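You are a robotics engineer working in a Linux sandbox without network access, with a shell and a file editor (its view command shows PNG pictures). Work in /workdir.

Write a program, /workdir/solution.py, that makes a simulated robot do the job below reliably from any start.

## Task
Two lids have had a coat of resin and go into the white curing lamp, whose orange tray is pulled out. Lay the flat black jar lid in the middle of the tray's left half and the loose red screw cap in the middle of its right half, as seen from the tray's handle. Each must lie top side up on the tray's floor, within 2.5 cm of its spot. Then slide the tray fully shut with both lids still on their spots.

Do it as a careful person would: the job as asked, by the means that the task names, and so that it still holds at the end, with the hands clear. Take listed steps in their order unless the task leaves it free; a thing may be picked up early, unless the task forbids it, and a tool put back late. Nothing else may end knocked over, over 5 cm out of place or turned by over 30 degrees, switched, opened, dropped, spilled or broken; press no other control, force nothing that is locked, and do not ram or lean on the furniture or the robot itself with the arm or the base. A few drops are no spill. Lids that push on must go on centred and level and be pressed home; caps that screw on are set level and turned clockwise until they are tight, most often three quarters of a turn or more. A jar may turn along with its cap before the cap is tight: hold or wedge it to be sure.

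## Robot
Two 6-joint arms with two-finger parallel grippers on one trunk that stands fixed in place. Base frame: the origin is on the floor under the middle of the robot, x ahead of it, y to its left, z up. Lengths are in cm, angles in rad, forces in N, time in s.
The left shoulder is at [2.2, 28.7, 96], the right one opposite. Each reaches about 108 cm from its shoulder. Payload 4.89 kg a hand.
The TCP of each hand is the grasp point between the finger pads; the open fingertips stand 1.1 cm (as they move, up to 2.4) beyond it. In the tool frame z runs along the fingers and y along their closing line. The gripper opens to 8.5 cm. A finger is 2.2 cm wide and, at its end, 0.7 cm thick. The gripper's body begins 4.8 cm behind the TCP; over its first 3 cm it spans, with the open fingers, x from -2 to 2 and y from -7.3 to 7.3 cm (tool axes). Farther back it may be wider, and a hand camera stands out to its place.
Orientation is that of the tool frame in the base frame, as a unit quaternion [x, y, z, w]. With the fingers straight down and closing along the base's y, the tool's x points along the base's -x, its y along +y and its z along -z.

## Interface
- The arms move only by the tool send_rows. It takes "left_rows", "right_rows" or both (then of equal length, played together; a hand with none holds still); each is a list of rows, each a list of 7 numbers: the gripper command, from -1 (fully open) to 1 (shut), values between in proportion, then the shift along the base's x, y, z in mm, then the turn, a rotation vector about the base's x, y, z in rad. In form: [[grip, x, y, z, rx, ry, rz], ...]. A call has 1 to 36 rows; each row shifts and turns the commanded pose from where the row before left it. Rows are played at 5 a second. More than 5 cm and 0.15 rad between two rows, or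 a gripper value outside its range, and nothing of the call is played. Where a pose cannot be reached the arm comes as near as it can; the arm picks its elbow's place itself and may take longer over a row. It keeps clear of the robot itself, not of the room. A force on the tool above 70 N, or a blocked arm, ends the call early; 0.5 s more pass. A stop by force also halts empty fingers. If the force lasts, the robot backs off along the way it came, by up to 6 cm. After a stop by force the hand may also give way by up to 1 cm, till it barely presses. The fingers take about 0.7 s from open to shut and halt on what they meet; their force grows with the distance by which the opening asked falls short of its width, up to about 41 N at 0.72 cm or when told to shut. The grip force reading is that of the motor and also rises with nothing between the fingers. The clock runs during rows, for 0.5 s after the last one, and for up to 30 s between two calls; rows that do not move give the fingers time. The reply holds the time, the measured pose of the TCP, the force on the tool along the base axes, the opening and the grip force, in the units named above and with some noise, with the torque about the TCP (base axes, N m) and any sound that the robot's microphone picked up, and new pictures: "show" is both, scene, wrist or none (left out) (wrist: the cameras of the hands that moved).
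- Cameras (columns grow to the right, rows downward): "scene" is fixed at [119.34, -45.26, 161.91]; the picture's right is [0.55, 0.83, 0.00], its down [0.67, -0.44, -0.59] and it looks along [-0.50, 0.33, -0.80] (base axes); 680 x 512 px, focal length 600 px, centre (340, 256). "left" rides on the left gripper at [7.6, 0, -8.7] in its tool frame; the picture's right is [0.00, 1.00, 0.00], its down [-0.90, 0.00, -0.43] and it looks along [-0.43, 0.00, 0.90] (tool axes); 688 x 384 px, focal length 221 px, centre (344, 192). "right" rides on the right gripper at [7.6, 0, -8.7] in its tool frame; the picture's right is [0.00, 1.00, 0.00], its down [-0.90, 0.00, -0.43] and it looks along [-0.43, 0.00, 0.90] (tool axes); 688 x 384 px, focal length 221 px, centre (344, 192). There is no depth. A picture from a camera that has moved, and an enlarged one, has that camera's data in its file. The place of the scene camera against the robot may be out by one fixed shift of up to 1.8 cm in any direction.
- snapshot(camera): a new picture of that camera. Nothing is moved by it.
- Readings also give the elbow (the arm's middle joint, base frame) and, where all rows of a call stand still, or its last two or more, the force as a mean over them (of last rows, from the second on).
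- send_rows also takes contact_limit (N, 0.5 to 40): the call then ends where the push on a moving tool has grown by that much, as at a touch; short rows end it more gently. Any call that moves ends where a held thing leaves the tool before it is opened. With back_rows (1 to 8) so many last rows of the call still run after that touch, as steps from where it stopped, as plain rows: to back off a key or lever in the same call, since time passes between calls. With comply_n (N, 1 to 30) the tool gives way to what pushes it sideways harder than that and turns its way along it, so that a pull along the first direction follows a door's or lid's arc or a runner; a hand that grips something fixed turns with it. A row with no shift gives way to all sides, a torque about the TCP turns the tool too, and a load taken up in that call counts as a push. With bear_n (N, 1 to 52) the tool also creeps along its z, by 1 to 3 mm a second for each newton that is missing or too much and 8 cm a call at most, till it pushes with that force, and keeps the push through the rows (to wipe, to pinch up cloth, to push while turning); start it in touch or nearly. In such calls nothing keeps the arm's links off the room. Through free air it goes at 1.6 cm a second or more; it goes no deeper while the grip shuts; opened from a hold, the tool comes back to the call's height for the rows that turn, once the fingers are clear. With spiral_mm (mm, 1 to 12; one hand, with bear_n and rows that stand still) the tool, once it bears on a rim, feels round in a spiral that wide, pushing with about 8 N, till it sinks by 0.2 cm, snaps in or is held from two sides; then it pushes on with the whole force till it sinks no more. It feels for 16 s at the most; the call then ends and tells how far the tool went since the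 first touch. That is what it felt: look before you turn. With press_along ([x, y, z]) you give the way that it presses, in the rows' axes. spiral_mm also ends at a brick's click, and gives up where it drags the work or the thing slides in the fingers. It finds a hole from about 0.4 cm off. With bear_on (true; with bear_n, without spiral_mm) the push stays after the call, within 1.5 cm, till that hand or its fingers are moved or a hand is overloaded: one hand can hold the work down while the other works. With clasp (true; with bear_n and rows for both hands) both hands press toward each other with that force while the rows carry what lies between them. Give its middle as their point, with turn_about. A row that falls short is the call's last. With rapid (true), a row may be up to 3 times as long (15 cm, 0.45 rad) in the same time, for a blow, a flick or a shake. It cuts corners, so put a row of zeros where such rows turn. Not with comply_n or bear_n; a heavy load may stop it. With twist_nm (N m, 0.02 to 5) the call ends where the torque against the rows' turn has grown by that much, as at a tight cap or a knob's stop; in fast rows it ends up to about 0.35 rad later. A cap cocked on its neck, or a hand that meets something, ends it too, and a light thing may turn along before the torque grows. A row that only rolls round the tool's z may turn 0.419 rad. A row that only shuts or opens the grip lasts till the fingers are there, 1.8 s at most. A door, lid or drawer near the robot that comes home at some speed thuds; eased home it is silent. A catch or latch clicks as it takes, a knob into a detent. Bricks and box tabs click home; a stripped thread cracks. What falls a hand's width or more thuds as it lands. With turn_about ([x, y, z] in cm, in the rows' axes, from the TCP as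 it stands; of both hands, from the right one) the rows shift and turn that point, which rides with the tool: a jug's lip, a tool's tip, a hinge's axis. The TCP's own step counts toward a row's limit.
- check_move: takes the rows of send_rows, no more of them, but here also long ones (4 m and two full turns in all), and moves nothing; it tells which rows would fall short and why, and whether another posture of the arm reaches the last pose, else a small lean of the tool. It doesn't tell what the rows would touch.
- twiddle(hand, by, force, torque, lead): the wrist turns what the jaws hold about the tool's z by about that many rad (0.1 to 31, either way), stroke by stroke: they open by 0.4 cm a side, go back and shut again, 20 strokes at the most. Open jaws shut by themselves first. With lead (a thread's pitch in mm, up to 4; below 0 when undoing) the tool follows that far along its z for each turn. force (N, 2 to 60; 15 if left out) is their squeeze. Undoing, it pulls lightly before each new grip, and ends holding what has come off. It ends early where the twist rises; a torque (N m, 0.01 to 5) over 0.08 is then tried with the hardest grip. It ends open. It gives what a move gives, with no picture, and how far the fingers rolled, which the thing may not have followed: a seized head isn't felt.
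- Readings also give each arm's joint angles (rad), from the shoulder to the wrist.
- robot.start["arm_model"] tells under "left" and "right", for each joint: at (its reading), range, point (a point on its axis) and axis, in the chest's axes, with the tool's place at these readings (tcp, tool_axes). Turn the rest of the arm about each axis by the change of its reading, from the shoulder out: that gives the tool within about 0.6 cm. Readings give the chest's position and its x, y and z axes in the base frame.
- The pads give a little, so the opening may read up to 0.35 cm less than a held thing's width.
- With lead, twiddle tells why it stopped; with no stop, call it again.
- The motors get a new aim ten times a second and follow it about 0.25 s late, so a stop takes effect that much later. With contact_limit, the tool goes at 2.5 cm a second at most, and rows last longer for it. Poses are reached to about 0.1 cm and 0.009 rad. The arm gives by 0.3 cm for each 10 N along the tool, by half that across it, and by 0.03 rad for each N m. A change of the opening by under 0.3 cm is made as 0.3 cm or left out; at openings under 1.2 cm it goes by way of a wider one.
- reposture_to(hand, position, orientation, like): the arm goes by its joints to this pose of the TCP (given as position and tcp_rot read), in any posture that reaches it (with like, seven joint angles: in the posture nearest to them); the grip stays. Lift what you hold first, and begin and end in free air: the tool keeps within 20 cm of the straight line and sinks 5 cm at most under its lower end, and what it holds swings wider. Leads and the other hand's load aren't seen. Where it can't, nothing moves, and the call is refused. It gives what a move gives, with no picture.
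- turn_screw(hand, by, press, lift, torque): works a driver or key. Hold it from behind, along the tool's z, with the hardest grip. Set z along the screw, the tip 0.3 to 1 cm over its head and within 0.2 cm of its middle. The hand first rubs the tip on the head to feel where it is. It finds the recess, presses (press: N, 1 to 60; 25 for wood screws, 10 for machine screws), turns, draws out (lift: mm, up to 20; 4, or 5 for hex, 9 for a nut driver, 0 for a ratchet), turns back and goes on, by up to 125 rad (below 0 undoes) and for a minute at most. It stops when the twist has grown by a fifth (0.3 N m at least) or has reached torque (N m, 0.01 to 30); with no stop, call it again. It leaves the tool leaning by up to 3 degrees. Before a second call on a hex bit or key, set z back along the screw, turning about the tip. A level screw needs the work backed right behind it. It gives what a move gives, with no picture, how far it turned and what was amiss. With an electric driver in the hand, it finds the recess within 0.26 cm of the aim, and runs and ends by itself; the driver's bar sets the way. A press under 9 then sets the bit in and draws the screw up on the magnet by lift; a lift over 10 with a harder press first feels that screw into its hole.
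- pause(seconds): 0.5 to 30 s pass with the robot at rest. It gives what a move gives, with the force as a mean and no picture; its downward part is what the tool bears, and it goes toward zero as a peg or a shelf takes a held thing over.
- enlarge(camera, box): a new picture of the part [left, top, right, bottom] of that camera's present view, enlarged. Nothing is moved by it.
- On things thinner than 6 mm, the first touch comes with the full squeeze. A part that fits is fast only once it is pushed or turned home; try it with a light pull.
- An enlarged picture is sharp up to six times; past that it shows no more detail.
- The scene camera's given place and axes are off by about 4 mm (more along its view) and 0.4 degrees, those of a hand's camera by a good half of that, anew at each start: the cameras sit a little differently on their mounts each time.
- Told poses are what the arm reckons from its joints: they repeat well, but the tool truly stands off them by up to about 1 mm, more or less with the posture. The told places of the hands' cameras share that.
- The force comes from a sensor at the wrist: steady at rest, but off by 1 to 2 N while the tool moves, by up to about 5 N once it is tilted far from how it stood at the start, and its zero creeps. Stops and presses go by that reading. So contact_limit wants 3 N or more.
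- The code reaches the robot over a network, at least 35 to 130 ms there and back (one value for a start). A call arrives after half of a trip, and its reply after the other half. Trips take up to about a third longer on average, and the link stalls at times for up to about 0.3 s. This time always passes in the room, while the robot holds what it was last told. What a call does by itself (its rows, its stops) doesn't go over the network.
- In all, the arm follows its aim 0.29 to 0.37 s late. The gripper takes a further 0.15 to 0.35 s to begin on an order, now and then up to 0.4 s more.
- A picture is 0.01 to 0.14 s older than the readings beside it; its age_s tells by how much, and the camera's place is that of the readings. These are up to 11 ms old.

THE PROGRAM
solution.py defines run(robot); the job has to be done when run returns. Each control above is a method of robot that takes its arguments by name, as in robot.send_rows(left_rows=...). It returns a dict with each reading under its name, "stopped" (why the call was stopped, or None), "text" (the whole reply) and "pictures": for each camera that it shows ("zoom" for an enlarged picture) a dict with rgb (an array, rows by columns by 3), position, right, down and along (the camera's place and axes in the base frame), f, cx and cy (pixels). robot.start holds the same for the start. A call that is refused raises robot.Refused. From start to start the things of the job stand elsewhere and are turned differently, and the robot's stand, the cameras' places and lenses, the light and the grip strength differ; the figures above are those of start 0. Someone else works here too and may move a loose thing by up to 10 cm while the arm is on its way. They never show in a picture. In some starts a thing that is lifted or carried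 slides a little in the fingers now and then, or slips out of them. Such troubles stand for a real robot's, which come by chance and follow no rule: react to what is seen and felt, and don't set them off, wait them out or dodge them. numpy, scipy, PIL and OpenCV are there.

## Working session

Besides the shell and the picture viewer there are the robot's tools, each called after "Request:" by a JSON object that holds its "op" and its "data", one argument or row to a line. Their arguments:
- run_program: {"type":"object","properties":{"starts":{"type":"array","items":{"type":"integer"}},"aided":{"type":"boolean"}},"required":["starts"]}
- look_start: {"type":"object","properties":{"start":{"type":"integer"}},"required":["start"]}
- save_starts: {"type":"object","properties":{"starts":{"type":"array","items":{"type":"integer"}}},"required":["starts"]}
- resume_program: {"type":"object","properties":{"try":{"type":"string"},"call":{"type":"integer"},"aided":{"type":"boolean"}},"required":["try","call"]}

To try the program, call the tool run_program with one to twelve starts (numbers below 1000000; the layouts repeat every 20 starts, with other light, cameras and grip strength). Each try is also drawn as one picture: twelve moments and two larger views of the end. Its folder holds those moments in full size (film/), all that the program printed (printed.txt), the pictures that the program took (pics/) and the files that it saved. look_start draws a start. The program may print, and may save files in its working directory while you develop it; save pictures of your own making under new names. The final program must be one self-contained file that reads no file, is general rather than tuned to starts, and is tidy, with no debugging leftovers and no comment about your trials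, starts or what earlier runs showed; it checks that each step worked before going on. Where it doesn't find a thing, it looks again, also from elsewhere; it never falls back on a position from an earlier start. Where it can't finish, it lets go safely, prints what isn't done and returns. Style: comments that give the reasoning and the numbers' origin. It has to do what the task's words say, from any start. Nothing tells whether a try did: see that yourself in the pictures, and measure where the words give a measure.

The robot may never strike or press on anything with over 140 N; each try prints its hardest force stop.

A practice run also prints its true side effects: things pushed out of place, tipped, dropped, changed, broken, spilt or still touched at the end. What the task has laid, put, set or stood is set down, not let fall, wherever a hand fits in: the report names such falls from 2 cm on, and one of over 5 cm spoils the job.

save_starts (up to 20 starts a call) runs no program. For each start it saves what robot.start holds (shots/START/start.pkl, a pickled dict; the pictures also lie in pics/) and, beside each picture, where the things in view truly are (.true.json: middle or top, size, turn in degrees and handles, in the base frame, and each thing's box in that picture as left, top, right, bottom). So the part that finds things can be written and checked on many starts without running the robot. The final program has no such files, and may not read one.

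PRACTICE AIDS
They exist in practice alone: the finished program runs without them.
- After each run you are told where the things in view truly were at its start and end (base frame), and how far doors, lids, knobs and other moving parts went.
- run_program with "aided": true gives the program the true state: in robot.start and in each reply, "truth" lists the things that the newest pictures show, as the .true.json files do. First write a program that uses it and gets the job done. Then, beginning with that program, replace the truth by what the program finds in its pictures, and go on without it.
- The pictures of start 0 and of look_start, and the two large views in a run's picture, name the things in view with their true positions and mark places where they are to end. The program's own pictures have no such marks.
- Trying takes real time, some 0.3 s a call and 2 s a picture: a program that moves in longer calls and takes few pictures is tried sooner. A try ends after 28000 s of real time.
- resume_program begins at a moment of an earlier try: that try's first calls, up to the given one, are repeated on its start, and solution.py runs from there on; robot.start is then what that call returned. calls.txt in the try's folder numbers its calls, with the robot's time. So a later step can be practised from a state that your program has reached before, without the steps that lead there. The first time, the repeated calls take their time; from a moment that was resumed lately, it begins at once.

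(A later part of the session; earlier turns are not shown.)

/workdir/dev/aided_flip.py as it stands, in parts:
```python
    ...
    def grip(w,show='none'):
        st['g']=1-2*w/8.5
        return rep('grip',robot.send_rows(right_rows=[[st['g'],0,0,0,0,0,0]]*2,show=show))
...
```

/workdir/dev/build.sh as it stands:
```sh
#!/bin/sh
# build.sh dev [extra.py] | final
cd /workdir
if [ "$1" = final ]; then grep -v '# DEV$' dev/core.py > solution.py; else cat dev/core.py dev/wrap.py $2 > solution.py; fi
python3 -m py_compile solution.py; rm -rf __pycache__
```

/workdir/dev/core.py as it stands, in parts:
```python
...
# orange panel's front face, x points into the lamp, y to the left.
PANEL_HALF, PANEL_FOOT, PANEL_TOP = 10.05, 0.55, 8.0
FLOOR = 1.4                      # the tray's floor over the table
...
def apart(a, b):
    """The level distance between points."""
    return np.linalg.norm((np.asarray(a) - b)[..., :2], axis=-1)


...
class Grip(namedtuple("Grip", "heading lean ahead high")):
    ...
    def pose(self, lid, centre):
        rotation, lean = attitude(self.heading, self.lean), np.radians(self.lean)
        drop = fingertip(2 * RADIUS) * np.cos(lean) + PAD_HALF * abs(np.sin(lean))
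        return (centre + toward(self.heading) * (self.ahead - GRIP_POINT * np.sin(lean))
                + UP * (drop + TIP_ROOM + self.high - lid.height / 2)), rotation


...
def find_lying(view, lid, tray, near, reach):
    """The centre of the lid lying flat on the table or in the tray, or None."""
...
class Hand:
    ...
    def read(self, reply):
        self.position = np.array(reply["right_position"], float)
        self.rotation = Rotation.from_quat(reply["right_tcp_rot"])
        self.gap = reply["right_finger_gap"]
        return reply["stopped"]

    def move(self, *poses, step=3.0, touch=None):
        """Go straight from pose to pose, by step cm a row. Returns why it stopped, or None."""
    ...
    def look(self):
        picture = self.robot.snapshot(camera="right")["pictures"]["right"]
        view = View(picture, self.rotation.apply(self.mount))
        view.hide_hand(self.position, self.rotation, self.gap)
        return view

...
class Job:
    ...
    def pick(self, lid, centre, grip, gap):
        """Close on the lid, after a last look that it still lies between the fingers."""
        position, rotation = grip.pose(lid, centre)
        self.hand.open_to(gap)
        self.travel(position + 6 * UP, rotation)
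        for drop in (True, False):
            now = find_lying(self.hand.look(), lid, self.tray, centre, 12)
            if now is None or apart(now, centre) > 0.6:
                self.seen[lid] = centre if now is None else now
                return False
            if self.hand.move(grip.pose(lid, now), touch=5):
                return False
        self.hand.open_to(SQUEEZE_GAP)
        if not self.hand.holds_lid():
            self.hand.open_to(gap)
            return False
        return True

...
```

```bash
cd /workdir && python3 - <<'E'
s=open('dev/core.py').read()
s=s.replace("10.05, 0.55, 8.0","10.05, 0.75, 8.2")
s=s.replace('''        for drop in (True, False):
            now = find_lying(self.hand.look(), lid, self.tray, centre, 12)
            if now is None or apart(now, centre) > 0.6:
                self.seen[lid] = centre if now is None else now
                return False
            if self.hand.move(grip.pose(lid, now), touch=5):
                return False
''','''        now = find_lying(self.hand.look(), lid, self.tray, centre, 12)
        if now is None or apart(now, centre) > 0.6:
            self.seen[lid] = centre if now is None else now
            return False
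        if self.hand.move(grip.pose(lid, now), touch=5):
            return False
''')
open('dev/core.py','w').write(s)
E
dev/build.sh dev
```

```text
(no output)
```

Request:
{"op": "run_program", "data": {
  "starts": [20],
  "aided": true
}}

```text
start 20: the program ran to its end; ended at 99 s after 53 calls; force stops 0; side effects: none; picture: runs/006_start20/film.png
truly, at the start (base frame, cm): jar lid middle [82.0, -10.0, 78.7], turned -90.0 degrees; curing lamp tray top [105.9, -17.0, 79.3], turned -90.0 degrees; resin canister cap middle [85.0, -24.0, 79.0], turned -90.0 degrees; curing lamp drawer middle [103.2, -17.0, 80.8], slid to 12.5 (shut 0.0, open 12.5); spray bottle middle [45.0, 13.0, 91.5], turned -70.0 degrees; sanding block middle [73.0, -30.0, 79.5], turned -10.0 degrees; wax tin middle [57.0, -2.0, 79.2], turned -90.0 degrees; cotton cloth middle [41.2, -24.2, 78.1], its own corners [[28.1, -12.5, 78.1], [29.3, -36.4, 78.1], [53.5, -35.4, 78.1], [52.3, -11.5, 78.1]], 100% lying open; dosing cup middle [49.0, 30.0, 82.1], turned -90.0 degrees; felt polishing pad middle [59.0, -14.0, 80.2], turned -90.0 degrees; stirring stick middle [37.0, -1.0, 78.1], turned -87.0 degrees; resin coaster middle [73.0, -3.0, 78.4], turned -50.0 degrees; resin coaster middle [72.0, -16.0, 78.4], turned -10.0 degrees; stirring stick middle [33.5, -1.0, 78.1], turned -91.0 degrees; stirring stick middle [30.0, -1.0, 78.1], turned -95.0 degrees
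truly, at the end (base frame, cm): jar lid middle [119.0, -13.1, 80.2], turned -90.0 degrees; curing lamp tray top [118.4, -17.0, 79.3], turned -90.0 degrees; resin canister cap middle [118.9, -20.9, 80.5], turned -88.0 degrees; curing lamp drawer middle [115.7, -17.0, 80.8], slid to -0.0 (shut 0.0, open 12.5); start key middle [116.0, -21.5, 87.5], slid to -0.0 (shut 0.0, open 0.2); curing lamp middle [120.0, -17.0, 82.7], turned -90.0 degrees; spirit level middle [107.0, -2.0, 80.0], turned -2.0 degrees; resin coaster middle [72.0, -16.0, 78.4], turned -10.0 degrees; latex glove middle [61.9, 57.8, 84.6]; latex glove middle [60.9, 60.6, 85.3]; dosing cup middle [49.0, 30.0, 82.1], turned -90.0 degrees; sanding block middle [73.0, -30.0, 79.5], turned -10.0 degrees; resin coaster middle [73.0, -3.0, 78.4], turned -50.0 degrees; glove box middle [62.3, 56.9, 81.3], turned -84.0 degrees; spray bottle middle [45.0, 13.0, 91.5], turned -70.0 degrees; coaster mould middle [104.0, 24.0, 79.1], turned -90.0 degrees
truly, parts that move: curing lamp drawer slides from 0 (shut) to 125 (open) mm: 125 at the start, -0 to 125 on the way, -0 at the end; start key slides from 0 (shut) to 2 (open) mm: -0 at the start, -0 to -0 on the way, -0 at the end
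Done: both lids lie on their spots and the tray is shut.
```

```bash
cd /workdir && cut -c1-230 runs/006_start20/steps.txt
```

```text
4.8 get_ready [55.93, -41.29, 100.72] gap 8.52 F[-0.1, -0.2, 0.1] [([82.0, -10.0, 78.7], 0), ([85.0, -24.0, 79.0], 0), 12.5] 
6.4 move<shift<get_ready [55.94, -41.3, 107.98] gap 8.52 F[0.0, 0.2, -0.3] [([82.0, -10.0, 78.7], 0), ([85.0, -24.0, 79.0], 0), 12.5] 
10.4 get_ready [75.99, -20.0, 108.0] gap 8.52 F[1.1, -2.3, -0.9] [([82.0, -10.0, 78.7], 0), ([85.0, -24.0, 79.0], 0), 12.5] 
   pic0 look<get_ready [([82.0, -10.0, 78.7], 0), ([85.0, -24.0, 79.0], 0), 12.5]
      # mount [ 0.06 -0.14 -0.24]
11.9 move<find_lamp [75.98, -20.0, 108.0] gap 8.52 F[1.8, -2.0, -0.7] [([82.0, -10.0, 78.7], 0), ([85.0, -24.0, 79.0], 0), 12.5] 
   pic1 look<find_lamp [([82.0, -10.0, 78.7], 0), ([85.0, -24.0, 79.0], 0), 12.5]
15.1 move<travel<view_tray [91.4, -17.12, 91.45] gap 8.52 F[2.0, -2.2, -1.1] [([82.0, -10.0, 78.7], 0), ([85.0, -24.0, 79.0], 0), 12.5] 
   pic2 look<view_tray<find_lamp [([82.0, -10.0, 78.7], 0), ([85.0, -24.0, 79.0], 0), 12.5]
      # tray [ 98.98 -17.    78.  ] 0.00
17.9 move<travel<look_down_on [79.95, -17.04, 102.0] gap 8.52 F[1.8, -1.2, -0.9] [([82.0, -10.0, 78.7], 0), ([85.0, -24.0, 79.0], 0), 12.5] 
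   pic3 look<look_down_on<search [([82.0, -10.0, 78.7], 0), ([85.0, -24.0, 79.0], 0), 12.5]
      # find black jar lid [ 81.98 -10.1   78.75] 0.97
20.6 move<travel<look_down_on [79.05, -10.03, 90.21] gap 8.52 F[1.8, -1.6, -0.7] [([82.0, -10.0, 78.7], 0), ([85.0, -24.0, 79.0], 0), 12.5] 
   pic4 look<look_down_on<search [([82.0, -10.0, 78.7], 0), ([85.0, -24.0, 79.0], 0), 12.5]
      # find black jar lid [ 81.98 -10.    78.75] 0.99
   pic5 look_closely<upside_down<inspect [([82.0, -10.0, 78.7], 0), ([85.0, -24.0, 79.0], 0), 12.5]
      # find black jar lid [81.88 -9.9  78.75] 0.99
      # hollow black jar lid 0.02
      # grip Grip(heading=0.002530191941462116, lean=36, ahead=0, high=0) 0.52
      # grip Grip(heading=0.002530191941462116, lean=36, ahead=0, high=0) 0.60
22.8 open_to<pick<bring [79.05, -10.04, 90.23] gap 7.0 F[2.0, -1.8, -0.8] [([82.0, -10.0, 78.7], 0), ([85.0, -24.0, 79.0], 0), 12.5] 
24.6 move<travel<pick [81.37, -9.98, 86.51] gap 7.0 F[1.4, -1.5, -0.7] [([82.0, -10.0, 78.7], 0), ([85.0, -24.0, 79.0], 0), 12.5] 
   pic6 look<pick<bring [([82.0, -10.0, 78.7], 0), ([85.0, -24.0, 79.0], 0), 12.5]
      # find black jar lid [ 81.98 -10.    78.75] 0.99
28.4 move<pick<bring [81.41, -10.01, 80.53] gap 7.0 F[1.6, -1.6, -0.8] [([82.0, -10.0, 78.7], 0), ([85.0, -24.0, 79.0], 0), 12.5] 
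30.6 open_to<pick<bring [81.41, -10.01, 80.53] gap 5.08 F[1.7, -1.8, -0.8] [([82.0, -10.0, 78.8], 0), ([85.0, -24.0, 79.0], 0), 12.5] 
34.4 move<travel<put [105.29, -13.1, 90.24] gap 5.08 F[1.7, -1.8, -0.9] [([105.9, -13.1, 88.4], 0), ([85.0, -24.0, 79.0], 0), 12.5] 
38.5 move<lower<put [105.86, -13.12, 82.72] gap 5.08 F[1.5, -2.3, -0.5] [([106.5, -13.1, 80.9], 0), ([85.0, -24.0, 79.0], 0), 12.5] 
41.1 move<lower<put [105.85, -13.14, 81.99] gap 5.08 F[1.8, -2.2, 0.1] [([106.5, -13.1, 80.2], 0), ([85.0, -24.0, 79.0], 0), 12.49] ['stopped in row 10 (right hand): the force on the tool changed by as much as']
42.7 open_to<put<bring [105.85, -13.15, 81.98] gap 5.88 F[1.7, -2.1, -1.2] [([106.5, -13.1, 80.2], 0), ([85.0, -24.0, 79.0], 0), 12.49] 
44.9 move<put<bring [105.18, -13.0, 90.18] gap 5.88 F[2.0, -2.4, -1.5] [([106.5, -13.1, 80.2], 0), ([85.0, -24.0, 79.0], 0), 12.49] 
47.3 move<travel<view_tray [90.98, -16.99, 92.04] gap 5.88 F[2.4, -2.1, -1.6] [([106.5, -13.1, 80.2], 0), ([85.0, -24.0, 79.0], 0), 12.49] 
   pic7 look<view_tray<check_tray [([106.5, -13.1, 80.2], 0), ([85.0, -24.0, 79.0], 0), 12.49]
      # tray [ 99.01 -16.99  78.  ] 0.03
      # find black jar lid [106.56 -13.24  80.15] 0.97
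   pic8 look_closely<upside_down<check_tray [([106.5, -13.1, 80.2], 0), ([85.0, -24.0, 79.0], 0), 12.49]
      # find black jar lid [106.51 -13.29  80.15] 0.95
      # hollow black jar lid 0.04
50.2 move<travel<look_down_on [80.05, -17.04, 101.96] gap 5.88 F[1.5, -1.6, -1.2] [([106.5, -13.1, 80.2], 0), ([85.0, -24.0, 79.0], 0), 12.49] 
   pic9 look<look_down_on<search [([106.5, -13.1, 80.2], 0), ([85.0, -24.0, 79.0], 0), 12.49]
      # find red screw cap [ 85.01 -24.05  79.05] 0.99
52.8 move<travel<look_down_on [82.03, -24.02, 90.19] gap 5.88 F[1.5, -1.7, -0.5] [([106.5, -13.1, 80.2], 0), ([85.0, -24.0, 79.0], 0), 12.49] 
   pic10 look<look_down_on<search [([106.5, -13.1, 80.2], 0), ([85.0, -24.0, 79.0], 0), 12.49]
      # find red screw cap [ 84.96 -24.    79.05] 0.99
   pic11 look_closely<upside_down<inspect [([106.5, -13.1, 80.2], 0), ([85.0, -24.0, 79.0], 0), 12.49]
      # find red screw cap [ 84.91 -24.1   79.05] 0.99
      # hollow red screw cap -0.01
      # grip Grip(heading=-3.967939176077779, lean=30, ahead=0, high=0) 0.60
      # grip Grip(heading=-5.9679391760777785, lean=30, ahead=0, high=0) 0.60
54.9 open_to<pick<bring [82.02, -24.01, 90.19] gap 7.0 F[1.8, -1.8, -0.7] [([106.5, -13.1, 80.2], 0), ([85.0, -24.0, 79.0], 0), 12.49] 
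56.7 move<travel<pick [84.52, -23.93, 86.55] gap 7.0 F[0.7, -1.4, -0.4] [([106.5, -13.1, 80.2], 0), ([85.0, -24.0, 79.0], 0), 12.49] 
   pic12 look<pick<bring [([106.5, -13.1, 80.2], 0), ([85.0, -24.0, 79.0], 0), 12.49]
      # find red screw cap [ 84.96 -24.    79.05] 0.99
60.2 move<pick<bring [84.49, -24.07, 80.55] gap 7.0 F[1.3, -1.8, -0.8] [([106.5, -13.1, 80.2], 0), ([85.0, -24.0, 79.0], 0), 12.49] 
61.8 open_to<pick<bring [84.51, -24.0, 80.57] gap 5.08 F[1.6, -1.4, -0.7] [([106.5, -13.1, 80.2], 0), ([85.0, -24.1, 79.1], 1), 12.49] 
65.5 move<travel<put [105.28, -20.81, 90.17] gap 5.08 F[1.4, -1.7, -0.9] [([106.5, -13.1, 80.2], 0), ([105.8, -20.8, 88.7], 1), 12.49] 
69.5 move<lower<put [105.91, -20.92, 82.79] gap 5.08 F[1.4, -1.6, -0.2] [([106.5, -13.1, 80.2], 0), ([106.4, -20.9, 81.3], 1), 12.49] 
72.2 move<lower<put [105.92, -20.91, 82.01] gap 5.08 F[1.4, -2.1, 0.3] [([106.5, -13.1, 80.2], 0), ([106.4, -20.9, 80.5], 1), 12.49] ['stopped in row 11 (right hand): the force on the tool changed by as much as']
73.8 open_to<put<bring [105.93, -20.91, 82.01] gap 5.88 F[1.0, -2.1, 0.0] [([106.5, -13.1, 80.2], 0), ([106.4, -20.9, 80.5], 0), 12.5] 
76.1 move<put<bring [105.3, -20.76, 90.17] gap 5.88 F[1.1, -1.2, -1.1] [([106.5, -13.1, 80.2], 0), ([106.4, -20.9, 80.5], 0), 12.5] 
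78.5 move<travel<view_tray [91.03, -17.0, 92.0] gap 5.88 F[2.1, -2.7, -0.6] [([106.5, -13.1, 80.2], 0), ([106.4, -20.9, 80.5], 0), 12.5] 
   pic13 look<view_tray<check_tray [([106.5, -13.1, 80.2], 0), ([106.4, -20.9, 80.5], 0), 12.5]
      # tray [ 98.99 -17.    78.  ] 0.16
      # find black jar lid [106.53 -13.23  80.15] 0.97
   pic14 look_closely<upside_down<check_tray [([106.5, -13.1, 80.2], 0), ([106.4, -20.9, 80.5], 0), 12.5]
      # find black jar lid [106.53 -13.28  80.15] 0.95
      # hollow black jar lid 0.00
      # find red screw cap [106.35 -21.03  80.45] 0.92
   pic15 look_closely<upside_down<check_tray [([106.5, -13.1, 80.2], 0), ([106.4, -20.9, 80.5], 0), 12.5]
      # find red screw cap [106.2  -21.03  80.45] 0.77
      # hollow red screw cap -0.02
81.1 open_to<shut [91.04, -17.0, 91.98] gap 0.0 F[2.1, -2.7, -0.1] [([106.5, -13.1, 80.2], 0), ([106.4, -20.9, 80.5], 0), 12.5] 
82.9 move<travel<shut [90.9, -16.86, 86.94] gap 0.0 F[2.4, -2.6, 0.0] [([106.5, -13.1, 80.2], 0), ([106.4, -20.9, 80.5], 0), 12.5] 
84.9 move<shut [92.46, -16.91, 84.93] gap 0.0 F[1.7, -2.7, -0.6] [([106.5, -13.1, 80.2], 0), ([106.4, -20.9, 80.5], 0), 12.5] 
92.5 move<shut [105.62, -16.89, 85.02] gap 0.0 F[1.4, -2.4, -0.1] [([118.0, -13.1, 80.2], 0), ([117.9, -20.9, 80.5], 0), 0.95] 
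95.9 move<shut [106.62, -16.84, 85.06] gap 0.0 F[1.1, -2.6, 1.3] [([119.0, -13.1, 80.2], 0), ([118.9, -20.9, 80.5], 0), -0.0] ['stopped in row 14 (right hand): the force on the tool changed by as much as']
97.5 move<shift<shut [102.7, -16.84, 85.91] gap 0.0 F[2.4, -2.9, -0.6] [([119.0, -13.1, 80.2], 0), ([118.9, -20.9, 80.5], 0), -0.0] 
99.3 move<travel<view_tray [103.41, -17.0, 92.01] gap 0.0 F[2.2, -2.9, -0.9] [([119.0, -13.1, 80.2], 0), ([118.9, -20.9, 80.5], 0), -0.0] 
   pic16 look<view_tray<shut [([119.0, -13.1, 80.2], 0), ([118.9, -20.9, 80.5], 0), -0.0]
      # tray [111.5  -17.01  78.  ] 0.28
```

View /workdir/runs/006_start20/film.png

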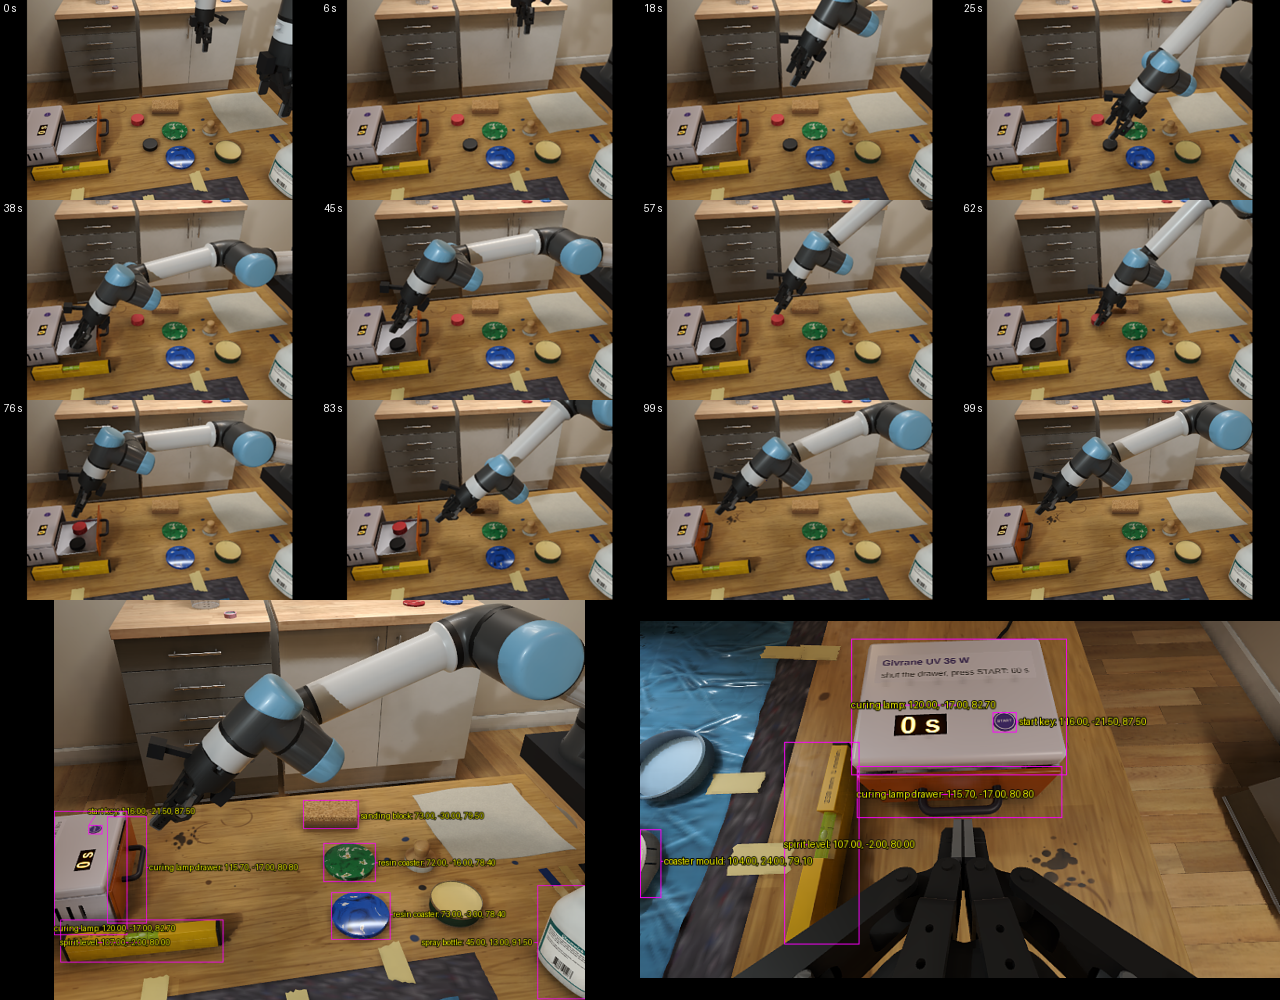

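```bash
cd /workdir && cat > dev/sum.py <<'E'
import sys,glob,re
for d in sorted(glob.glob(f'/workdir/runs/{sys.argv[1]}*')):
    try: L=open(d+'/steps.txt').read().split('\n')
    except FileNotFoundError: print(d,'no steps');continue
    ev=[l for l in L if ('left the tool' in l or 'heard' in l or ('stopped' in l and 'lower' not in l and 'shut' not in l) or 'short' in l or 'reach' in l)]
    print(d.split('/')[-1],sum('open_to<pick' in l for l in L)//2,'picks')
    for l in ev[:8]: print('   ',l[:260])
E
```

```text
(no output)
```

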